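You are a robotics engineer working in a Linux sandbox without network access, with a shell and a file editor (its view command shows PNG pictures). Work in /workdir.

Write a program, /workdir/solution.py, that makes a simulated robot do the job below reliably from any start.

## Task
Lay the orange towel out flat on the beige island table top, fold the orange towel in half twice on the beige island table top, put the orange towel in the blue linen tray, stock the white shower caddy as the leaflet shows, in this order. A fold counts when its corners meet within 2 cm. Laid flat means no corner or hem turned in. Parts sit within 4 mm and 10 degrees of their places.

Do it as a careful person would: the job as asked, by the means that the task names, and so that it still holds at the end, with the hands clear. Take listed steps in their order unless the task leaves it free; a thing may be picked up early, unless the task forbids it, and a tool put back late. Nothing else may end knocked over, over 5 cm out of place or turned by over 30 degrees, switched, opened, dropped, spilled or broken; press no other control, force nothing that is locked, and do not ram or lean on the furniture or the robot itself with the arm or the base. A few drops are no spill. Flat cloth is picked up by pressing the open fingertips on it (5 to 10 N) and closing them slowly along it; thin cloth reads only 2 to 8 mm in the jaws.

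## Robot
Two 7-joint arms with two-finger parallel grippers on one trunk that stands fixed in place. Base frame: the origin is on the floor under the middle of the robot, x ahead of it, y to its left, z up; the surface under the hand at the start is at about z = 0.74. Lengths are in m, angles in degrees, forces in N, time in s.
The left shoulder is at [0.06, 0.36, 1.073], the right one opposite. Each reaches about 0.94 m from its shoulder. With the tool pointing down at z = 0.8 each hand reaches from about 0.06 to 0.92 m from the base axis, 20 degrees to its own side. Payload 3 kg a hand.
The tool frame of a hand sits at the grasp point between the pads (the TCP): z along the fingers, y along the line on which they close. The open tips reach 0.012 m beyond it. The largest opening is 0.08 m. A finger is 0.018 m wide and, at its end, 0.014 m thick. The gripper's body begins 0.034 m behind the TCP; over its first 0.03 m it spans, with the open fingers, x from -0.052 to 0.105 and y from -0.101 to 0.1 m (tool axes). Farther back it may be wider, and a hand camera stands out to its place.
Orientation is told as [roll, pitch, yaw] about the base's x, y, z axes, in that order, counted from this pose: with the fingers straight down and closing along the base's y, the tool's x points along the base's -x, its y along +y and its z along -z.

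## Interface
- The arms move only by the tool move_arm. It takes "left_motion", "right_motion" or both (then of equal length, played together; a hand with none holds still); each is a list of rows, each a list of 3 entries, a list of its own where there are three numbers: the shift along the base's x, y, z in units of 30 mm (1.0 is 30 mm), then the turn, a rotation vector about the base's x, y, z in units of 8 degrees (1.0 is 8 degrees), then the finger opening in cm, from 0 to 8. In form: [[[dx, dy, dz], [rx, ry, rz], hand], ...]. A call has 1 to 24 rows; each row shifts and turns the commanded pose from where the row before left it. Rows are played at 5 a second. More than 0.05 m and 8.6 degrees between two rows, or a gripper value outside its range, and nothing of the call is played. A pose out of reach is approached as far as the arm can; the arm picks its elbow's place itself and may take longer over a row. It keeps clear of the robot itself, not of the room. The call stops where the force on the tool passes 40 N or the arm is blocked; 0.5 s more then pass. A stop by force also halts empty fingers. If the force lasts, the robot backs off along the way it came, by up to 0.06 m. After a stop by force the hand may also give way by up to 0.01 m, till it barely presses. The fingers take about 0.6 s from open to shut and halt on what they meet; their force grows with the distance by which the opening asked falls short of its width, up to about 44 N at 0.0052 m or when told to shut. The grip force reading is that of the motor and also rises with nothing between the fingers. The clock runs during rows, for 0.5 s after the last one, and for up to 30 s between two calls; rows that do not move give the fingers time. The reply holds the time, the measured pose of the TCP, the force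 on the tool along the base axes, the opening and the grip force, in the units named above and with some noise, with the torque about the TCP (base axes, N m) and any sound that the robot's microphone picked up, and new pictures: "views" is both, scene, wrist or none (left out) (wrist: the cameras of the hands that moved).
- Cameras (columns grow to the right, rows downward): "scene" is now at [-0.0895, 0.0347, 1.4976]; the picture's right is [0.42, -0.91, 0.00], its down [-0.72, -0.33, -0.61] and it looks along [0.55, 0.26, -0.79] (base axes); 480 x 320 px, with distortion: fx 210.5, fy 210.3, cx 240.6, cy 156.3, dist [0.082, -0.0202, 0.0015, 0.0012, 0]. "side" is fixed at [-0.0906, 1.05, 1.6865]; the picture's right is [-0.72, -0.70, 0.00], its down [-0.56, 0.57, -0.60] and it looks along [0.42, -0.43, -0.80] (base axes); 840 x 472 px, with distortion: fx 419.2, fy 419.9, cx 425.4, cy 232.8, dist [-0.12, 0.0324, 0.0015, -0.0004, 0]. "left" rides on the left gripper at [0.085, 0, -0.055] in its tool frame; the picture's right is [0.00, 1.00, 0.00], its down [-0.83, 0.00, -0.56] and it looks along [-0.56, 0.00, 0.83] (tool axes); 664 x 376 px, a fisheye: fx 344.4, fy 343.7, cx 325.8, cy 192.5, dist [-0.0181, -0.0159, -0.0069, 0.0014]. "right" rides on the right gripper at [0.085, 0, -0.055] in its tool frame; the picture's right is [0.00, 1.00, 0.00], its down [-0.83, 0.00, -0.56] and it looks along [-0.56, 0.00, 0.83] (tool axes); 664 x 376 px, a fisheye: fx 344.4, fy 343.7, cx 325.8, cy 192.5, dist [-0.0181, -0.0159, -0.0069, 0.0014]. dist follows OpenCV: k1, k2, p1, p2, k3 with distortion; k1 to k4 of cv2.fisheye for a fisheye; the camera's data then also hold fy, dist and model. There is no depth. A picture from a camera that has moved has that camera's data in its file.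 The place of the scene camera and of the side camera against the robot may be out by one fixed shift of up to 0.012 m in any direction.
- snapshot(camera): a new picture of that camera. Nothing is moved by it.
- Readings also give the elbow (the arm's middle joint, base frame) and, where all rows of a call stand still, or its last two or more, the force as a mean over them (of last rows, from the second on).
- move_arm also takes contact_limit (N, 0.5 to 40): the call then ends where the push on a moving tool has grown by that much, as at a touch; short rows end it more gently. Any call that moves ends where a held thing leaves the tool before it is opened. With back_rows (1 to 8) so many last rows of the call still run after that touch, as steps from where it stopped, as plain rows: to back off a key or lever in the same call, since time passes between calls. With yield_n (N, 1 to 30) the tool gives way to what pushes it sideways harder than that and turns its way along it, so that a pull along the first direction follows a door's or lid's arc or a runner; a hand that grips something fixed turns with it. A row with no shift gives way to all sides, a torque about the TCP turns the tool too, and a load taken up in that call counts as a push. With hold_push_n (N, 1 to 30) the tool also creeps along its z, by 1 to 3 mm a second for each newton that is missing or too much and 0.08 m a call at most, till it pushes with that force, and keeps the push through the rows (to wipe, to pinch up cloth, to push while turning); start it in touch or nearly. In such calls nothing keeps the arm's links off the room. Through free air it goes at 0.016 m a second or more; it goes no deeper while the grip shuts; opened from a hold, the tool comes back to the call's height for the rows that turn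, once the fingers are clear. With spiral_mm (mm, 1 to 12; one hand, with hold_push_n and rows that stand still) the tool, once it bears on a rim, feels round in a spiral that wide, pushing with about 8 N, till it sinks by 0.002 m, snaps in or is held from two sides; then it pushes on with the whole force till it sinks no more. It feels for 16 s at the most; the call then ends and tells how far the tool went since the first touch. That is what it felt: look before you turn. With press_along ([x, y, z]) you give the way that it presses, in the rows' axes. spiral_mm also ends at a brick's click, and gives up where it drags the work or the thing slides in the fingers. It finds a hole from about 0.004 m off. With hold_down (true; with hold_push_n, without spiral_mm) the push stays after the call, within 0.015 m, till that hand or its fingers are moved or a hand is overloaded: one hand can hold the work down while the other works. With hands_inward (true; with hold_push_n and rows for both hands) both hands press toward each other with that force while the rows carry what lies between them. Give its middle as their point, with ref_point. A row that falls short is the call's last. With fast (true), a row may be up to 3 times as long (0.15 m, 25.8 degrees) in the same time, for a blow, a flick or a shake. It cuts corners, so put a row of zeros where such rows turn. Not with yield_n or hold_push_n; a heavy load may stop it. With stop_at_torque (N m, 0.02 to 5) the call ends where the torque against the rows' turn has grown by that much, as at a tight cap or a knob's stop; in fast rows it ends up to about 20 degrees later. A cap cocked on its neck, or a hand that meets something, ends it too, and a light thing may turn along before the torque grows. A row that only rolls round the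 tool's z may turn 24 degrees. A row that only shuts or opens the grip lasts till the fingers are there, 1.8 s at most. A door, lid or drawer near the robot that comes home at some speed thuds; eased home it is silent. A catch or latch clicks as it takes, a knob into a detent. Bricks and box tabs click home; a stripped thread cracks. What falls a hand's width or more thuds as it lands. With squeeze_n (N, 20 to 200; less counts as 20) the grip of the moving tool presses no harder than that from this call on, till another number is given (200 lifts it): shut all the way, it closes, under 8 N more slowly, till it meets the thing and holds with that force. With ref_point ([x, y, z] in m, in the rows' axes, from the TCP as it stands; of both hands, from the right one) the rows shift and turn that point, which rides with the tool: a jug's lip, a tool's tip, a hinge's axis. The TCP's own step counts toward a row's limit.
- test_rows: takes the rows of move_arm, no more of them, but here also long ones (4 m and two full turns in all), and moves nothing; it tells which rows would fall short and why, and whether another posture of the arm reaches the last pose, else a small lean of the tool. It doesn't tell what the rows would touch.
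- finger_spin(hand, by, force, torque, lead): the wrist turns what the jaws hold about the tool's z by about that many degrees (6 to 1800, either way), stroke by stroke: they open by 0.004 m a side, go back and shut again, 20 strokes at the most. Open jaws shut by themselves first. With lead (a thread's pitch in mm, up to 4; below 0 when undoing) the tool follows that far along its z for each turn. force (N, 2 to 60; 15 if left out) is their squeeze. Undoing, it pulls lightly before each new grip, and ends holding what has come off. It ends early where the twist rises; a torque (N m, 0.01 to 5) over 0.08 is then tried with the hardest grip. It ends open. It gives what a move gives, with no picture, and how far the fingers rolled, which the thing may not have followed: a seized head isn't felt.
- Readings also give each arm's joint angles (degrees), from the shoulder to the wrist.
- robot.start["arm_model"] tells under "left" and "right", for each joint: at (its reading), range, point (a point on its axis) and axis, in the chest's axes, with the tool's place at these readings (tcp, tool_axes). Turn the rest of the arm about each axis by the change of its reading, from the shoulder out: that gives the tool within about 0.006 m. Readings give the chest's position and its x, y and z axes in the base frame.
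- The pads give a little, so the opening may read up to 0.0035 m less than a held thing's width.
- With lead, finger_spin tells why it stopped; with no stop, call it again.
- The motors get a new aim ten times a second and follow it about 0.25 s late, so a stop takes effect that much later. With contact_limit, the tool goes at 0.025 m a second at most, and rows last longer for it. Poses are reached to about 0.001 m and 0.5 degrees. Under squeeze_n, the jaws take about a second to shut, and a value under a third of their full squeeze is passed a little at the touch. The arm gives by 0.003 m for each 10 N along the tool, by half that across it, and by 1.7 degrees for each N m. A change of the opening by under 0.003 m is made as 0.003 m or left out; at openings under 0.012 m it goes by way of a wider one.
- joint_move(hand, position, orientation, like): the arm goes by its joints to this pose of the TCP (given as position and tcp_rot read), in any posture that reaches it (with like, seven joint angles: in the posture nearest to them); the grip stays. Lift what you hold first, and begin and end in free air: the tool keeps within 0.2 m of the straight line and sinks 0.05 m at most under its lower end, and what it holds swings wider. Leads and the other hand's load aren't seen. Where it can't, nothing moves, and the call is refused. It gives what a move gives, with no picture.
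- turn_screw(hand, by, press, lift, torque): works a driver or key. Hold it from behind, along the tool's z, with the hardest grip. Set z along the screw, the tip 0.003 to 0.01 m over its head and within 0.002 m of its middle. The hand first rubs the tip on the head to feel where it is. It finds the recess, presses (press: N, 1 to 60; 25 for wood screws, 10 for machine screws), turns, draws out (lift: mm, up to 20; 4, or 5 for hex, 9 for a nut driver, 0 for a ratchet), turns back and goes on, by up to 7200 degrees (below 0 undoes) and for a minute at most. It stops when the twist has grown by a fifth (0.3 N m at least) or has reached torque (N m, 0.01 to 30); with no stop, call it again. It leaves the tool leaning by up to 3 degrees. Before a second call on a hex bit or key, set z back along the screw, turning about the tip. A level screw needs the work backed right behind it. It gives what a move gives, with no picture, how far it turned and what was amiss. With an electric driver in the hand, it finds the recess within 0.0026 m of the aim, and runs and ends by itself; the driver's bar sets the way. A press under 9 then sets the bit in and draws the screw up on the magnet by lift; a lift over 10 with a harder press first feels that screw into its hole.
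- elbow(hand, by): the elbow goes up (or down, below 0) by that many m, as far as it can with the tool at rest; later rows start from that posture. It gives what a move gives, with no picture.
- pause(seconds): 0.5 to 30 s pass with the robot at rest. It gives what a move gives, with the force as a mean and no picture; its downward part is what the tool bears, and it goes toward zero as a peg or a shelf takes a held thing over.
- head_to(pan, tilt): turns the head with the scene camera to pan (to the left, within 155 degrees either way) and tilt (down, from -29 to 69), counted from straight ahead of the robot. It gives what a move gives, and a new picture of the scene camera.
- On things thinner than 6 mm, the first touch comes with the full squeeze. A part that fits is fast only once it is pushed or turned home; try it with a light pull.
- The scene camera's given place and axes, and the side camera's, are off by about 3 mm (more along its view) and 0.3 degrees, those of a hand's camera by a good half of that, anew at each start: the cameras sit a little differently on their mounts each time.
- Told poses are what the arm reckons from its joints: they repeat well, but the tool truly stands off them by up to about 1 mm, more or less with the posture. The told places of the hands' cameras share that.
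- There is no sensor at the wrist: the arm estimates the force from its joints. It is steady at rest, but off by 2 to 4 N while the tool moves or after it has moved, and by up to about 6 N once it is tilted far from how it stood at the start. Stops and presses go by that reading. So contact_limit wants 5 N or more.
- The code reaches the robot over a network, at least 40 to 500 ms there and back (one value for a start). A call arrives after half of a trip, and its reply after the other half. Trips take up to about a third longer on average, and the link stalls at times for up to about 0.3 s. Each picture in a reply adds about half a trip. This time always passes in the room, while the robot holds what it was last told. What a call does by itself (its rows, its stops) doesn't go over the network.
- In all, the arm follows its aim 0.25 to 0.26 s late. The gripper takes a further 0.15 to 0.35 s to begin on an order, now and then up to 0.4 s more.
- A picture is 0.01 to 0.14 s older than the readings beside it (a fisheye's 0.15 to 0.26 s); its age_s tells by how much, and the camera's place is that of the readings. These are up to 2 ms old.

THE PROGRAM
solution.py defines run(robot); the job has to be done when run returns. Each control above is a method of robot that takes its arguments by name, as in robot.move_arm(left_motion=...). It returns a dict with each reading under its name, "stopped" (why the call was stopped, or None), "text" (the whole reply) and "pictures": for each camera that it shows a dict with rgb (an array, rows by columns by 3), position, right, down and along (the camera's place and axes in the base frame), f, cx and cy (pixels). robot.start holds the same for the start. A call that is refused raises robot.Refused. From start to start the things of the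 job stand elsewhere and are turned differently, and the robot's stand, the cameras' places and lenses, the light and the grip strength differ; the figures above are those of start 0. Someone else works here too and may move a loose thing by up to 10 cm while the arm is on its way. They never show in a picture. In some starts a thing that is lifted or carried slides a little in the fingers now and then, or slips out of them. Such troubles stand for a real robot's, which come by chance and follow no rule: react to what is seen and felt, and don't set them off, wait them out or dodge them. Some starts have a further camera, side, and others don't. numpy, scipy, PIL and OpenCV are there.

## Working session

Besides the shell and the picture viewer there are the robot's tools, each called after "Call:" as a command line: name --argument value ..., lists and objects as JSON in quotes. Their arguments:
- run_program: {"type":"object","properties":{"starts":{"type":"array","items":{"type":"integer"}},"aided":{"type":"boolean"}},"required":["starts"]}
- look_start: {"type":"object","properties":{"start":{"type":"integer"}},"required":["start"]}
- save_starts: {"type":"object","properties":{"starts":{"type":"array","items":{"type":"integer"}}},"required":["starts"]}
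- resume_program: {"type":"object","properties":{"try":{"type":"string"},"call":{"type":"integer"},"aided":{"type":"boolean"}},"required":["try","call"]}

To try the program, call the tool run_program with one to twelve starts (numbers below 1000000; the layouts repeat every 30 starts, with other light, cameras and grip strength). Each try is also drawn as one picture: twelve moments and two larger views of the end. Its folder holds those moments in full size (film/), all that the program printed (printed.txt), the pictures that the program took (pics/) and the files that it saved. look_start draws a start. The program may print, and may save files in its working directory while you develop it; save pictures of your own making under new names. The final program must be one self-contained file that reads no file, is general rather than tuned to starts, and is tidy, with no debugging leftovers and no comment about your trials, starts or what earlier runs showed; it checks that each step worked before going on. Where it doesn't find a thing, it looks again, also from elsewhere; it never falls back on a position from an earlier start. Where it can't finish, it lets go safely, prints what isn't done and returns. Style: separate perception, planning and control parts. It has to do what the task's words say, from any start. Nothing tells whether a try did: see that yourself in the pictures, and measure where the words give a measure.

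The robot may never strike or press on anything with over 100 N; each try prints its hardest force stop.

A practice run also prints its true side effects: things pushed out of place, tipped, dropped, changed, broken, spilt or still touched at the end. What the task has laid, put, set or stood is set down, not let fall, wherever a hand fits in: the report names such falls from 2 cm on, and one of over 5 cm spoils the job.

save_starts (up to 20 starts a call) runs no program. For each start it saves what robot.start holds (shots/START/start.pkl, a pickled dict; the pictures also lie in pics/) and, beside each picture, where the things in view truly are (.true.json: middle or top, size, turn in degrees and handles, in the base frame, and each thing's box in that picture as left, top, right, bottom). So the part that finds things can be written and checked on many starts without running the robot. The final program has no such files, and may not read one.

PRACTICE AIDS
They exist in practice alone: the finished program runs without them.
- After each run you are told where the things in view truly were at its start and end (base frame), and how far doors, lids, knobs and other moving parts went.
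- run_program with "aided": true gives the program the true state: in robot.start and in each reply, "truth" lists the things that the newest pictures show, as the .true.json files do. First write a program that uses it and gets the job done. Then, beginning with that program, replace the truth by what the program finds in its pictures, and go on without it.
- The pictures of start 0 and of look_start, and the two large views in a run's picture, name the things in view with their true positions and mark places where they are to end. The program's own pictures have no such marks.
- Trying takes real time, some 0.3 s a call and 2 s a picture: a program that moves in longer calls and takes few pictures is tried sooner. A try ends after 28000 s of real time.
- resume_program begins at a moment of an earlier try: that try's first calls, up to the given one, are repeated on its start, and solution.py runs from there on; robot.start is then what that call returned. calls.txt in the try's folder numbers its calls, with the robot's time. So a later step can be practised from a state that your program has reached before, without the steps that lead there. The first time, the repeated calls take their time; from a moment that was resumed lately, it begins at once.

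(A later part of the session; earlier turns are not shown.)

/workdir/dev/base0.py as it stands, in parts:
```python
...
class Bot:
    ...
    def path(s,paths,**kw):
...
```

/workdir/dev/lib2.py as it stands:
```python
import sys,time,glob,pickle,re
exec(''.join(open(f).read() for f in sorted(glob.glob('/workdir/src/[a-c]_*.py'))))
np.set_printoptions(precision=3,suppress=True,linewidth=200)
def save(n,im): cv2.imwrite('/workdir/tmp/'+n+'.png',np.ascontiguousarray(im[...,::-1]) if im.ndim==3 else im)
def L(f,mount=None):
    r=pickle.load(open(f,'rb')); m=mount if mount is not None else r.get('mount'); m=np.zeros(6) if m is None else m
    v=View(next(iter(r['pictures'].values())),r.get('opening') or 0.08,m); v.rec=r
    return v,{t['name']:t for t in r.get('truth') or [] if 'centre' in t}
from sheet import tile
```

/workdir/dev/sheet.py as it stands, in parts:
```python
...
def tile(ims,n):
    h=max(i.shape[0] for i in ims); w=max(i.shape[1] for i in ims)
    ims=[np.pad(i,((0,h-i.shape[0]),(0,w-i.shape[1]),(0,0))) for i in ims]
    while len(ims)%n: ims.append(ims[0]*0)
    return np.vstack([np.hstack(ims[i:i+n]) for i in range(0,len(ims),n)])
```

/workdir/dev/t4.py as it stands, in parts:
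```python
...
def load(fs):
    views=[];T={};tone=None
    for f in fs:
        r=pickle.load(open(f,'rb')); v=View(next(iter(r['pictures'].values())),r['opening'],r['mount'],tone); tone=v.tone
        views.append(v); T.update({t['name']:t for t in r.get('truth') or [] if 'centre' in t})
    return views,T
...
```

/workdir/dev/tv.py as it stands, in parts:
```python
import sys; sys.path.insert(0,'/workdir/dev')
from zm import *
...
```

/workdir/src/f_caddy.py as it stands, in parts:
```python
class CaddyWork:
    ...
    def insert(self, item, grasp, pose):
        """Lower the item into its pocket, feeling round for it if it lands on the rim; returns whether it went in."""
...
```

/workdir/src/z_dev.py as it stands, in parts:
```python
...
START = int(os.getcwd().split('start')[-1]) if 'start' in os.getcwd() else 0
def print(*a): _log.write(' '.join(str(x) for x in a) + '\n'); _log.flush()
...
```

View /workdir/runs/072_start261/film.png

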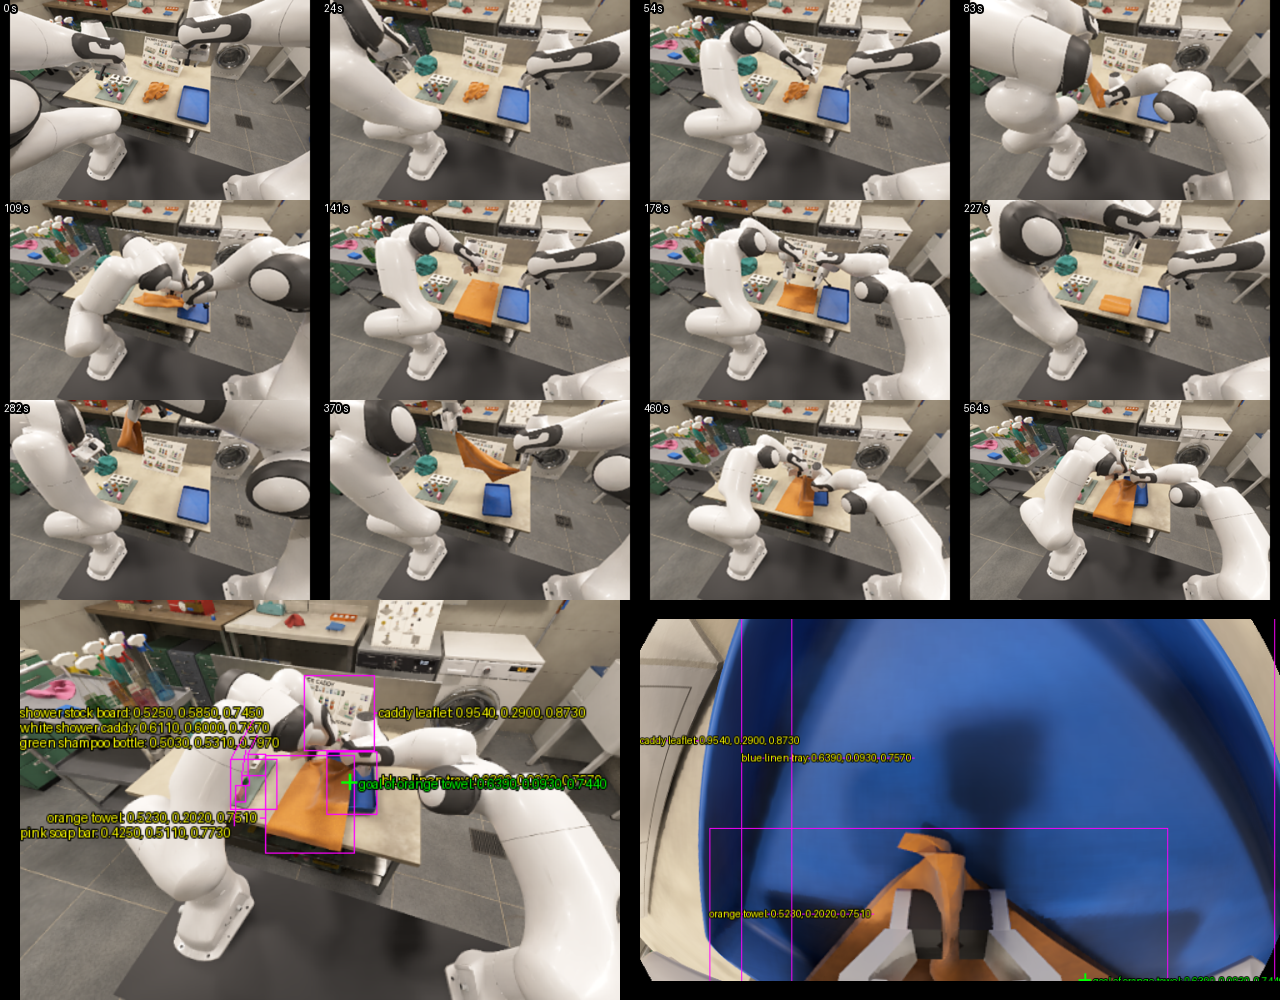

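```bash
cd /workdir; python - <<'E'
import glob,pickle
for f in sorted(glob.glob('runs/072_start261/snap*')):
    tr={t['name']:t for t in pickle.load(open(f,'rb')).get('truth') or [] if 'centre' in t}
    if 'blue linen tray' in tr and 115<int(f.split('snap_')[1][:3])<215: print(f[-40:],tr['blue linen tray']['centre'],tr['blue linen tray']['yaw'])
E
awk '/^  14[0-9] /{p=1} /^  19[0-9] /{p=0} p' runs/072_start261/log.txt | grep -vE 'pressing_height|has_layers' | sed -E 's/ j=\[[^]]*\]//g; s/real=.*//' | cut -c1-220
```

```text
runs/072_start261/snap_121_left_look.pkl [0.54, -0.085, 0.757] -90.0
runs/072_start261/snap_137_left_look.pkl [0.54, -0.085, 0.757] -90.0
261/snap_151_left_take_lowest_corner.pkl [0.54, -0.085, 0.757] -90.0
61/snap_164_right_take_lowest_corner.pkl [0.54, -0.085, 0.757] -90.0
61/snap_168_right_take_lowest_corner.pkl [0.54, -0.085, 0.757] -90.0
261/snap_181_left_take_lowest_corner.pkl [0.54, 0.239, 0.835] -122.0
261/snap_185_left_take_lowest_corner.pkl [0.544, 0.053, 0.757] -80.0
tart261/snap_200_left_take_short_hem.pkl [0.535, 0.064, 0.757] -83.0
  140 t=270 m  r: [0.3607, 0.1008, 0.8177] [-0.3, -0.2, 49.7] F[-1.3, 0.7, 1.0] o=0.055 
  141 t=271 m  r: [0.3606, 0.101, 0.7832] [-0.1, 0.2, 50.2] F[-0.8, 0.6, 1.1] o=0.055 
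  142 t=273 m {'contact_limit': 12} r: [0.3612, 0.1014, 0.7607] [-0.2, 0.0, 50.2] F[-1.1, -0.4, 6.3] o=0.055 
  143 t=277 m {'hold_push_n': 8} r: [0.3607, 0.1016, 0.7549] [0.3, -0.4, 50.3] F[-1.3, -0.6, 7.3] o=0.0134 
> take_lowest_corner right 
  144 t=278 m  r: [0.3598, 0.0996, 0.8117] [0.2, 0.0, 50.2] F[0.2, -0.1, 0.0] o=0.0131 
  145 t=282 m  l: [0.494, 0.591, 1.0627] [0.4, -52.0, -90.2] F[-0.3, 1.1, 0.1] o=0.08 r: [0.4948, 0.2815, 1.3307] [-20.6, -27.5, 94.9] F[-1.4, 0.5, -0.2] o=0.0106 
  146 t=284 m  r: [0.4948, 0.2812, 1.3308] [-20.6, -27.6, 94.9] F[-1.1, 0.7, -0.2] o=0.0106 
  147 snap left take_lowest_corner [[0.503, 0.305, 1.324], [0.501, 0.277, 1.322], [0.499, 0.297, 1.328], [0.517, 0.308, 1.309]] 0.1 1.348
  148 t=289 m  r: [0.4945, 0.0265, 0.861] [-0.1, -0.3, 90.1] F[-0.2, 1.0, 0.7] o=0.0083 
  149 t=291 m  l: [0.4928, 0.2436, 0.972] [0.0, 2.9, -90.1] F[-1.2, -0.4, 0.8] o=0.08 
  150 t=293 m  l: [0.4932, 0.2447, 0.972] [0.0, 3.0, -90.0] F[-0.6, 0.0, 0.8] o=0.08 
  151 snap left take_lowest_corner [[0.528, 0.116, 0.743], [0.497, 0.018, 0.853], [0.413, 0.225, 0.756], [0.448, 0.152, 0.747]] 0.24 0.878
> pinch_corner left C([0.507 0.311] -110 39) 
  152 test every row is in reach
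> pinch {left: P([0.4956, 0.2787, 0.755] z=[0.0, 0.0, -1.0] x=69.5)} 
  153 t=295 m  l: [0.4964, 0.278, 0.8182] [-0.2, -0.1, -110.5] F[-1.4, -0.6, -1.5] o=0.055 
  154 t=296 m  l: [0.4955, 0.2788, 0.7825] [0.1, 0.2, -110.5] F[0.1, -0.1, -0.5] o=0.055 
  155 t=298 m {'contact_limit': 12} l: [0.4959, 0.2793, 0.7606] [-0.1, 0.2, -110.4] F[-0.9, 0.3, 5.8] o=0.055 
  156 t=301 m {'hold_push_n': 8} l: [0.4956, 0.2788, 0.7598] [0.2, -0.2, -110.5] F[-0.8, 0.2, 5.7] o=0.0042 
< take_lowest_corner 0.2500
  157 t=302 m  l: [0.4949, 0.279, 0.8763] [0.0, -0.1, -110.5] F[0.4, -0.1, 0.4] o=0.0038 r: [0.494, 0.027, 0.8995] [0.0, -0.2, 90.2] F[-1.1, 0.8, -0.4] o=0.0083 
  158 t=305 m  l: [0.4936, 0.2158, 1.1503] [0.0, -0.2, -90.2] F[1.7, 0.5, -1.6] o=0.0038 r: [0.493, 0.0647, 1.1507] [0.1, 0.3, 90.1] F[-0.3, 0.0, -0.4] o=0.0083 
  159 t=306 m  r: [0.493, 0.0647, 1.1505] [-0.1, 0.2, 90.1] F[-0.4, 0.2, 0.4] o=0.0797 
  160 t=309 m  r: [0.4737, -0.1286, 1.0204] [0.1, -0.3, 44.9] F[-0.8, 1.0, 0.2] o=0.0797 
> take_lowest_corner left 
  161 t=310 m  l: [0.4935, 0.2161, 1.2106] [0.0, -0.2, -89.8] F[-0.1, 0.5, -2.2] o=0.0038 
  162 t=313 m  l: [0.4944, 0.0901, 1.3305] [0.0, 0.2, -89.9] F[-0.8, -0.5, -0.4] o=0.0038 r: [0.4933, -0.2196, 1.0617] [-0.5, -52.1, 90.2] F[-0.9, 2.4, -0.5] o=0.0797 
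  163 t=314 m  l: [0.4944, 0.0906, 1.3304] [0.0, 0.2, -89.9] F[-0.6, -0.8, -0.3] o=0.0038 
  164 snap right take_lowest_corner [[0.499, 0.055, 1.129], [0.543, 0.021, 1.012], [0.49, 0.084, 0.954], [0.43, 0.114, 1.067]] 0.12 1.327
  165 t=319 m  l: [0.4938, 0.3938, 0.9356] [0.0, 0.0, -90.0] F[0.3, -1.8, 0.0] o=0.0038 
  166 t=321 m  r: [0.4931, 0.1264, 0.9716] [0.2, 3.3, 89.7] F[-1.1, -0.3, 0.7] o=0.0797 
  167 t=322 m  r: [0.4932, 0.1264, 0.9718] [0.2, 3.0, 89.8] F[-1.0, -0.3, 0.5] o=0.0797 
  168 snap right take_lowest_corner [[0.515, 0.29, 0.765], [0.562, 0.17, 0.743], [0.476, 0.145, 0.751], [0.45, 0.333, 0.747]] 0.24 0.932
> pinch_corner right C([0.478 0.147] 69 5) 
  169 test every row is in reach
> pinch {right: P([0.4898, 0.1791, 0.755] z=[0.0, 0.0, -1.0] x=-110.5)} 
  170 t=325 m  r: [0.4905, 0.1795, 0.8178] [0.1, 0.1, 69.4] F[0.0, 0.3, 0.9] o=0.0547 
  171 t=326 m  r: [0.4898, 0.1788, 0.7847] [0.0, 0.0, 69.4] F[-0.4, 0.0, 0.5] o=0.0547 
  172 t=327 m {'contact_limit': 12} r: [0.4896, 0.1794, 0.7571] [0.1, 0.1, 69.5] F[-0.1, 0.2, 2.6] o=0.0547 
  173 t=330 m {'hold_push_n': 8} r: [0.4902, 0.1802, 0.7558] [-0.1, -0.2, 69.7] F[0.0, 0.4, 7.3] o=0.0064 
< take_lowest_corner 0.3766
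  174 t=332 m  l: [0.493, 0.3938, 0.9758] [0.0, 0.0, -90.1] F[0.1, -1.6, -0.5] o=0.0038 r: [0.4901, 0.179, 0.8716] [0.0, 0.0, 69.7] F[-1.0, 0.0, -0.8] o=0.0064 
  175 t=334 m  l: [0.4947, 0.2795, 1.1493] [-0.1, 0.0, -90.1] F[2.8, -1.1, -3.0] o=0.0038 r: [0.4933, 0.0025, 1.15] [-0.1, -0.2, 89.7] F[-0.6, 1.9, 0.5] o=0.0061 
  176 t=336 m  l: [0.4947, 0.2792, 1.15] [0.0, 0.0, -90.2] F[0.4, -0.8, -2.8] o=0.0797 
  177 t=338 m  l: [0.4729, 0.5309, 1.0196] [-0.1, -0.2, -45.0] F[1.4, 0.4, 0.8] o=0.0797 
> take_lowest_corner right 
  178 t=339 m  r: [0.4929, 0.0027, 1.2103] [-0.1, -0.1, 90.1] F[0.5, -0.6, -1.9] o=0.0061 
  179 t=343 m  l: [0.4934, 0.591, 1.0622] [-0.7, -51.9, -89.4] F[0.5, -0.3, 2.0] o=0.0797 r: [0.4935, 0.2806, 1.3299] [-20.5, -27.5, 95.2] F[-1.5, 1.1, -2.3] o=0.0054 
  180 t=344 m  r: [0.4936, 0.2801, 1.3299] [-20.5, -27.5, 95.2] F[-1.3, 1.1, -2.3] o=0.0054 
  181 snap left take_lowest_corner [[0.529, 0.37, 0.789], [0.396, 0.331, 0.886], [0.491, 0.248, 1.313], [0.453, 0.308, 1.082]] 0.15 1.328
  182 t=348 m  r: [0.4938, -0.0815, 1.0932] [-0.3, -0.2, 89.9] F[-0.5, 0.9, 1.1] o=0.0051 
  183 t=351 m  l: [0.4927, 0.2454, 0.9723] [0.1, 3.0, -90.3] F[0.5, -0.1, -0.4] o=0.0797 
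  184 t=353 m  l: [0.493, 0.2446, 0.972] [0.1, 3.0, -90.3] F[0.7, -0.6, -1.0] o=0.0797 
  185 snap left take_lowest_corner [[0.444, 0.242, 0.743], [0.395, 0.005, 0.765], [0.488, -0.117, 1.094], [0.428, -0.094, 0.841]] 0.33 1.095
> pinch_corner left C([0.443 0.241] -95 6) 
  186 test every row is in reach
> pinch {left: P([0.4405, 0.2066, 0.755] z=[0.0, 0.0, -1.0] x=85.3)} 
  187 t=355 m  l: [0.4402, 0.2061, 0.8182] [0.2, 0.0, -94.6] F[0.3, 1.9, -1.0] o=0.0547 
  188 t=356 m  l: [0.4404, 0.2071, 0.783] [-0.2, -0.2, -94.6] F[-1.1, -0.5, -0.2] o=0.0547 
  189 t=358 m {'contact_limit': 12} l: [0.4405, 0.2061, 0.7581] [0.2, 0.0, -94.6] F[-1.3, -1.9, -2.0] o=0.0547 
```

```bash
cd /workdir; cat > dev/sg.sh <<'E'
#!/bin/bash
# sg.sh RUN START t0 t1 [width]: the log between two robot times
cd /workdir; awk -v a=$3 -v b=$4 '/ t=[0-9]+ /{match($0,/t=[0-9]+/); t=substr($0,RSTART+2,RLENGTH-2)+0} t>=a&&t<=b' runs/$1_start$2/log.txt | grep -vE 'pressing_height|has_layers|check_layers|^[<>] (look|check_scene|is_above|go_over|in_reach|check_caddy|release|note_pocket)|^RECT|test every' | sed -E 's/ j=\[[^]]*\]//g; s/real=.*//; s/ cpu=.*//; s/, /,/g; s/stopped in row/STOP/; s/\(..... hand\): the force on the tool//' | cut -c1-${5:-190}
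E
chmod +x dev/sg.sh; dev/sg.sh 072 253 195 216; echo; dev/sg.sh 072 253 362 393; echo;  dev/sg.sh 072 253 455 472
```

```text
  123 t=197 m  l: [0.4579,0.3565,0.8183] [-0.3,-0.2,176.1] F[-0.3,-0.4,-1.1] o=0.055 
  124 t=198 m  l: [0.4572,0.3565,0.7826] [-0.1,0.3,175.7] F[-0.2,-0.5,-2.9] o=0.055 
  125 t=200 m {'contact_limit': 12} l: [0.4583,0.3556,0.7621] [0.7,-0.2,176.0] F[-1.4,-0.4,2.3] o=0.055 STOP 1 (left hand): the force on the tool changed by as much as was asked; the c
  126 t=204 m {'hold_push_n': 8} l: [0.458,0.3558,0.7602] [0.1,0.1,176.2] F[-0.3,-0.5,9.2] o=0.0074 
  127 t=208 m  l: [0.4802,0.355,1.0958] [-0.3,-0.2,-120.3] F[-0.1,-1.2,-1.5] o=0.0056 r: [0.48,0.1651,1.0997] [0.0,-0.1,120.0] F[0.4,1.0,0.4] o=0.0039 
> draw_over_edge [45,0] 
> hang [45,0] 
  128 t=210 m  l: [0.4595,0.4444,1.2698] [0.6,0.1,-134.6] F[-0.9,-1.3,-1.2] o=0.0056 r: [0.4605,0.2544,1.27] [-8.9,-13.0,91.2] F[1.8,-0.4,-0.4] o=0.0039 
  129 t=212 m  l: [0.4596,0.4445,1.2697] [0.6,0.2,-134.6] F[-0.9,-1.2,-1.3] o=0.0056 
> stretch {left: P([0.4603,0.5095,1.27] z=[0.0,0.0,-1.0] x=45.0),right: P([0.4603,0.1895,1.27] z=[0.06,0.08,-0.99] x=-89.9)} 
  130 t=215 m {'contact_limit': 5} l: [0.4606,0.5093,1.2703] [-0.2,-0.1,-135.1] F[-0.4,-0.9,-1.7] o=0.0056 r: [0.4605,0.1896,1.2699] [-3.3,-5.1,90.1] F[1.2,0.0,0.2] o=0.0039 
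< stretch 0.3197
! hang: the hands do not hold the two ends of a short hem
! draw_over_edge: the hands do not hold the two ends of a short hem
Laying the towel flat,once more: the hands do not hold the two ends of a short hem
> gather 

  206 t=363 m  l: [0.5391,0.4661,0.8285] [-25.2,-2.4,-88.5] F[1.5,-1.4,-1.2] o=0.0057 r: [0.5384,0.2321,0.8278] [26.1,-13.8,83.6] F[0.6,1.4,0.7] o=0.0041 
  207 t=364 m  l: [0.6027,0.4675,0.7716] [-5.1,-3.1,-89.7] F[0.1,-0.5,-0.7] o=0.0057 r: [0.6024,0.2326,0.7718] [4.9,-14.7,88.8] F[1.4,0.4,1.1] o=0.0041 
  208 t=366 m  l: [0.6026,0.4673,0.7718] [-5.1,-3.1,-89.7] F[-0.5,-1.2,-0.9] o=0.0297 r: [0.6022,0.2326,0.7721] [4.9,-14.7,88.8] F[1.5,0.5,0.7] o=0.0301 
  209 t=368 m  l: [0.6424,0.4666,0.8598] [4.8,-3.0,-90.4] F[-0.7,-1.1,-1.3] o=0.0297 r: [0.6436,0.2315,0.8594] [-4.9,-15.0,90.9] F[0.4,0.9,-0.8] o=0.0301 
> measure [0.484 0.35  0.   ] [0.2375,0.2950] 2 
  210 t=371 m  r: [0.4197,0.0202,1.0202] [-0.1,-0.2,45.3] F[1.2,0.9,1.2] o=0.08 
  211 t=373 m  l: [0.4841,0.2923,1.0416] [0.4,22.8,-90.0] F[0.4,-1.2,-3.0] o=0.08 r: [0.4206,0.0202,1.0202] [-0.1,0.1,44.9] F[1.8,0.6,0.9] o=0.08 
  212 snap left look [[0.428,0.292,0.748],[0.415,0.357,0.824],[0.454,0.37,0.836],[0.438,0.292,0.743]] 0.11 1.054
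  213 t=376 m  l: [0.421,0.6786,1.0218] [-0.1,0.3,-45.0] F[-0.1,-1.8,-2.6] o=0.08 
  214 t=379 m  l: [0.4205,0.6796,1.0196] [-0.2,-0.1,-45.1] F[-0.3,-1.8,-2.1] o=0.08 r: [0.3721,0.2462,1.0471] [0.3,17.1,89.9] F[0.3,0.0,1.1] o=0.08 
  215 snap right look [[0.461,0.531,0.752],[0.396,0.727,0.809],[0.425,0.649,0.837],[0.464,0.54,0.743]] 0.13 1.025
! look: no large orange thing is in view
! measure: no large orange thing is in view
! fold: no large orange thing is in view
Beginning again with the towel: no large orange thing is in view
> gather 
  216 t=381 m  r: [0.3722,0.2462,1.0467] [0.3,17.1,89.9] F[0.2,0.2,1.2] o=0.08 
  217 t=382 m  r: [0.3722,0.2461,1.0467] [0.3,17.1,89.9] F[0.1,0.2,1.2] o=0.08 
  218 t=384 j  r: [0.42,0.0196,1.0195] [0.0,-0.1,45.0] F[0.7,0.8,0.9] o=0.08 
  219 t=386 m  l: [0.4198,0.6807,1.0193] [-0.2,-0.1,-45.1] F[-0.3,-1.6,-2.0] o=0.08 
  220 t=387 m  l: [0.4199,0.6806,1.0193] [-0.2,-0.1,-45.1] F[-0.3,-1.6,-2.0] o=0.08 
  221 t=389 j  l: [0.4205,0.6791,1.0197] [0.2,0.2,-44.9] F[-0.7,-1.4,-1.8] o=0.08 
> lay_flat 
> find 
  222 t=390 m  l: [0.4203,0.6792,1.0198] [0.2,0.2,-44.9] F[-0.8,-1.4,-1.7] o=0.08 
  223 t=391 j  l: [0.4203,0.6792,1.0198] [0.2,0.2,-44.9] F[-0.8,-1.3,-1.7] o=0.08 
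  224 t=393 m  l: [0.5203,0.3135,1.1412] [-0.5,22.7,-90.3] F[0.3,-0.3,-3.1] o=0.08 r: [0.42,0.0196,1.0196] [0.0,0.0,45.1] F[1.4,0.2,0.4] o=0.08 
  225 snap left look [[0.528,0.299,0.742],[0.467,0.408,0.743],[0.523,0.408,0.743],[0.547,0.282,0.742]] 0.18 0.827
CORNERS [([0.452,0.196],60,20),([0.418,0.267],-15,24),([0.439,0.402],-45,30),([0.567,0.228],120,52),([0.433,0.319],12,74),([0.564,0.368],-139,91),([0.521,0.405],-107,107)]
< find Outline(mid=[0.502 0.301] area=0.182 hidden=0)
> take_diagonal Outline(mid=[0.502 0.301] area=0.182 hidden=0) 

  262 t=456 m  l: [0.4408,0.5272,0.9356] [0.1,-0.2,-90.1] F[0.6,-1.7,-2.7] o=0.0067 r: [0.4628,0.2722,0.8736] [0.1,-0.3,71.1] F[0.4,1.1,0.9] o=0.0064 
  263 t=458 m  l: [0.44,0.4077,1.1504] [0.2,-0.2,-90.1] F[0.0,0.0,-2.5] o=0.0067 r: [0.4403,0.1708,1.1495] [-0.3,0.1,90.1] F[0.8,0.8,-0.2] o=0.0062 
  264 t=459 m  l: [0.4402,0.4075,1.1504] [0.1,-0.1,-90.0] F[0.2,-1.5,-1.0] o=0.08 
  265 t=462 m  l: [0.4203,0.68,1.0194] [0.0,0.1,-45.2] F[-0.5,-1.8,-1.6] o=0.08 
> take_lowest_corner right 
  266 t=463 m  r: [0.4405,0.171,1.2099] [-0.3,0.2,90.1] F[0.6,1.4,0.0] o=0.0063 
  267 t=467 m  l: [0.4412,0.7395,1.0615] [-0.4,-51.8,-89.6] F[-0.7,0.8,1.6] o=0.08 r: [0.4408,0.4287,1.3306] [-36.9,-51.2,108.3] F[3.7,2.4,-2.4] o=0.006 
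  268 t=469 m  r: [0.4405,0.4295,1.33] [-36.9,-51.2,108.3] F[3.4,1.8,-2.5] o=0.006 
  269 snap left take_lowest_corner [[0.417,0.424,1.159],[0.418,0.535,1.026],[0.429,0.555,1.035],[0.428,0.419,1.183]] 0.1 1.349
  270 t=470 m  r: [0.4404,0.4293,1.2985] [-33.5,-49.2,105.8] F[3.1,0.8,-2.7] o=0.006 
    TEXT right hand out of reach,approached as far as the arm can: row 2 (row 2: the arm would meet the other arm; short by 0.025 m and 3.0 degrees)
! take_lowest_corner: the right hand fell short of its goal
! take_diagonal: the right hand fell short of its goal
Laying the towel flat,once more: the right hand fell short of its goal
> gather 
  271 t=472 m  l: [0.4399,0.7401,1.0614] [-0.4,-51.8,-89.6] F[-0.4,2.1,1.8] o=0.08 
```

View /workdir/runs/072_start253/film.png

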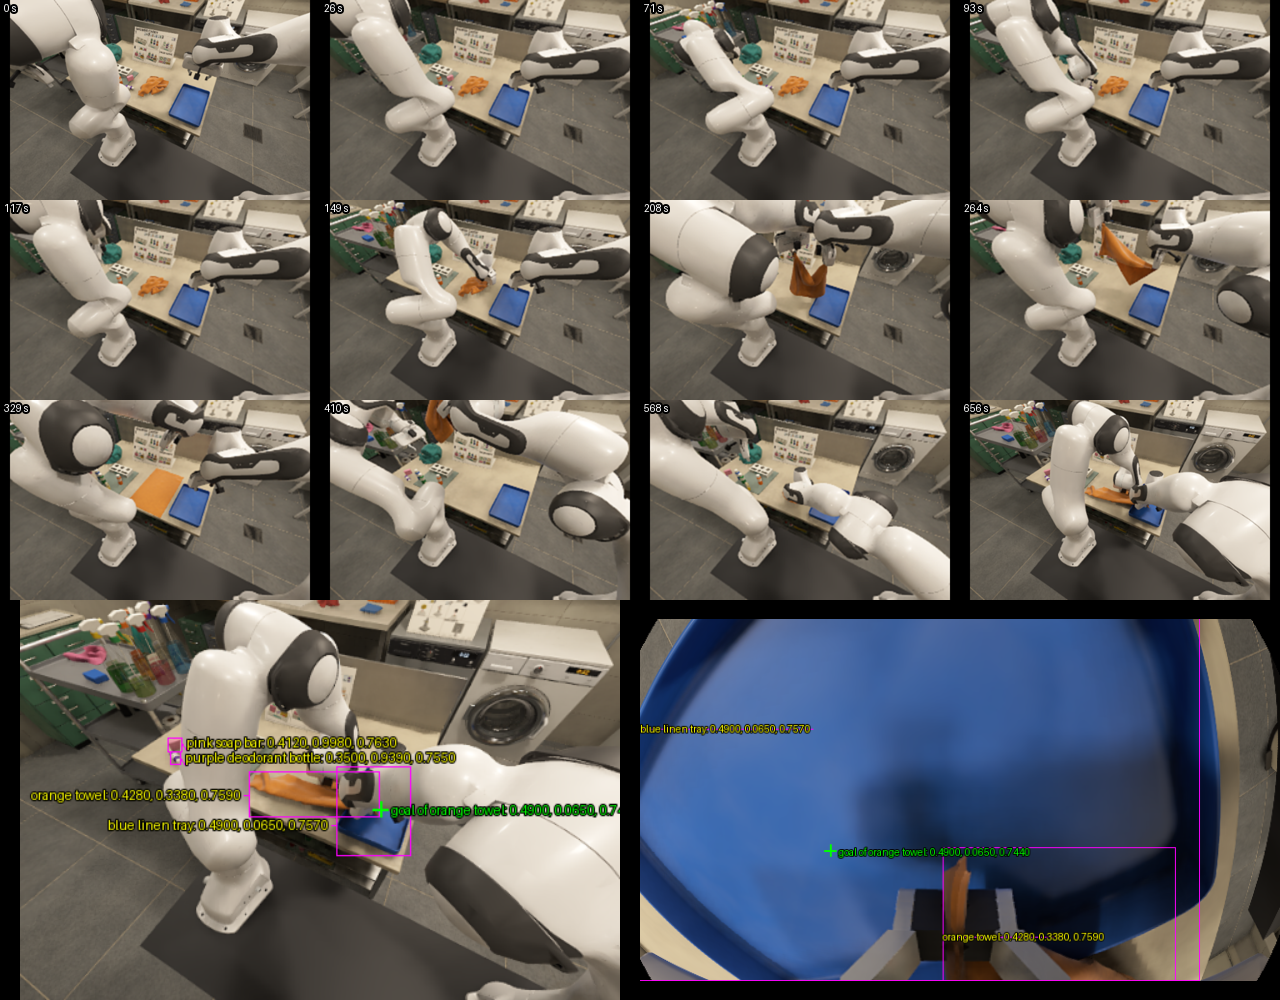

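```bash
cd /workdir; cat dev/tv.py; cat dev/fl.sh; cat > dev/raw.py <<'E'
import sys; sys.path.insert(0,'/workdir/dev')
from lib2 import *
# raw.py ncols W RUN_START:call ...
ims=[]; W=int(sys.argv[2])
for a in sys.argv[3:]:
    r,cs=a.split(':'); run,s=r.split('_')
    for c in cs.split(','):
        f=glob.glob(f'/workdir/runs/{run}_start{s}/snap_{int(c):03d}_*')[0]
        im=np.asarray(next(iter(pickle.load(open(f,'rb'))['pictures'].values()))['rgb']); im=np.ascontiguousarray(cv2.resize(im,(W,W*376//664),interpolation=cv2.INTER_AREA))
        cv2.putText(im,f'{s}:{c}',(4,16),0,0.5,(0,0,255),2); ims.append(im)
save('a',tile(ims,int(sys.argv[1])))
E
for s in 247 248 253 266 268; do echo $s $(ls runs/072_start$s | grep -E 'take_short_hem|_look.pkl' | grep -v c_look | sed -E 's/snap_0*([0-9]+)_(.)[a-z]*_(.).*/\1\3/' | tr '\n' ' '); done; python dev/raw.py 3 500 072_253:212,215,225
```

```text
import sys; sys.path.insert(0,'/workdir/dev')
from zm import *
# tv.py ncols half W run_start:call ...  top views with outline
ims=[]
for a in sys.argv[4:]:
    rs,c=a.split(':'); r,s=rs.split('_'); f=glob.glob(f'/workdir/runs/{r}_start{s}/snap_{int(c):03d}_*')[0]
    ims.append(topview(f,float(sys.argv[2]),int(sys.argv[3]),0.745))
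save('a',tile(ims,int(sys.argv[1])))
#!/bin/bash
# fl.sh RUN [starts] : one-line flow of each try
for d in $(ls -d runs/$1_start* | sort -V); do s=${d##*start}; if [ -n "$2" ] && [[ ",$2," != *",$s,"* ]]; then continue; fi
echo -n "$s: "; grep -hE "^> (take_diagonal|take_corners|lay_toward_robot|draw_over_edge|fold|turn_quarter|put_in_tray|take_lowest_corner)|^(Laying|Beginning)|^< lay_flat|Error|^END" $d/log.txt | sed -E 's/real=.*//; s/> take_diagonal.*/DIAG/; s/> take_lowest.*/low/; s/> take_corners.*/corners/; s/> lay_toward.*/trail/; s/> draw_over.*/draw/; s/> fold.*/FOLD/; s/> turn_q.*/turn/; s/> put_in.*/TRAY/; s/< lay_flat.*/FLAT/; s/(Laying the towel flat, once more|Beginning again with the towel): (.{1,60}).*/[\2]/' | tr '\n' ' '; echo; done
247 98l 127t 147l 154l 161l 190t 210l 217l 246t 266l 273l 280l 293l 301l
248 37l 66t 88l 95l 113l 132l 139l 146l 159l 168l 181l 188l 206l
253 92l 121t 136l 165t 185l 192l 199l 212l 215l 225l 281l 320l 366t
266 79l 113l 176t 196l 203l 210l 223l 231l 244l 251l 269l
268 79l 108t 130l 137l 157l 180l 226t 244l 291t 313l
```

View /workdir/tmp/a.png

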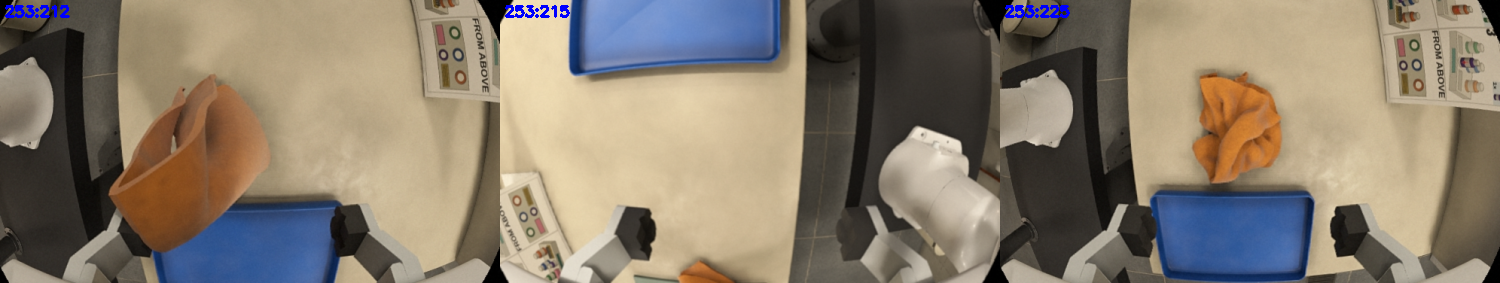

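```bash
cd /workdir; python dev/raw.py 4 400 072_247:127,154,190,217,246,273 072_248:66,95,113,139 072_268:108,137,157,180,226,244 072_253:121,165 072_266:176,203
```

```text
(no output)
```

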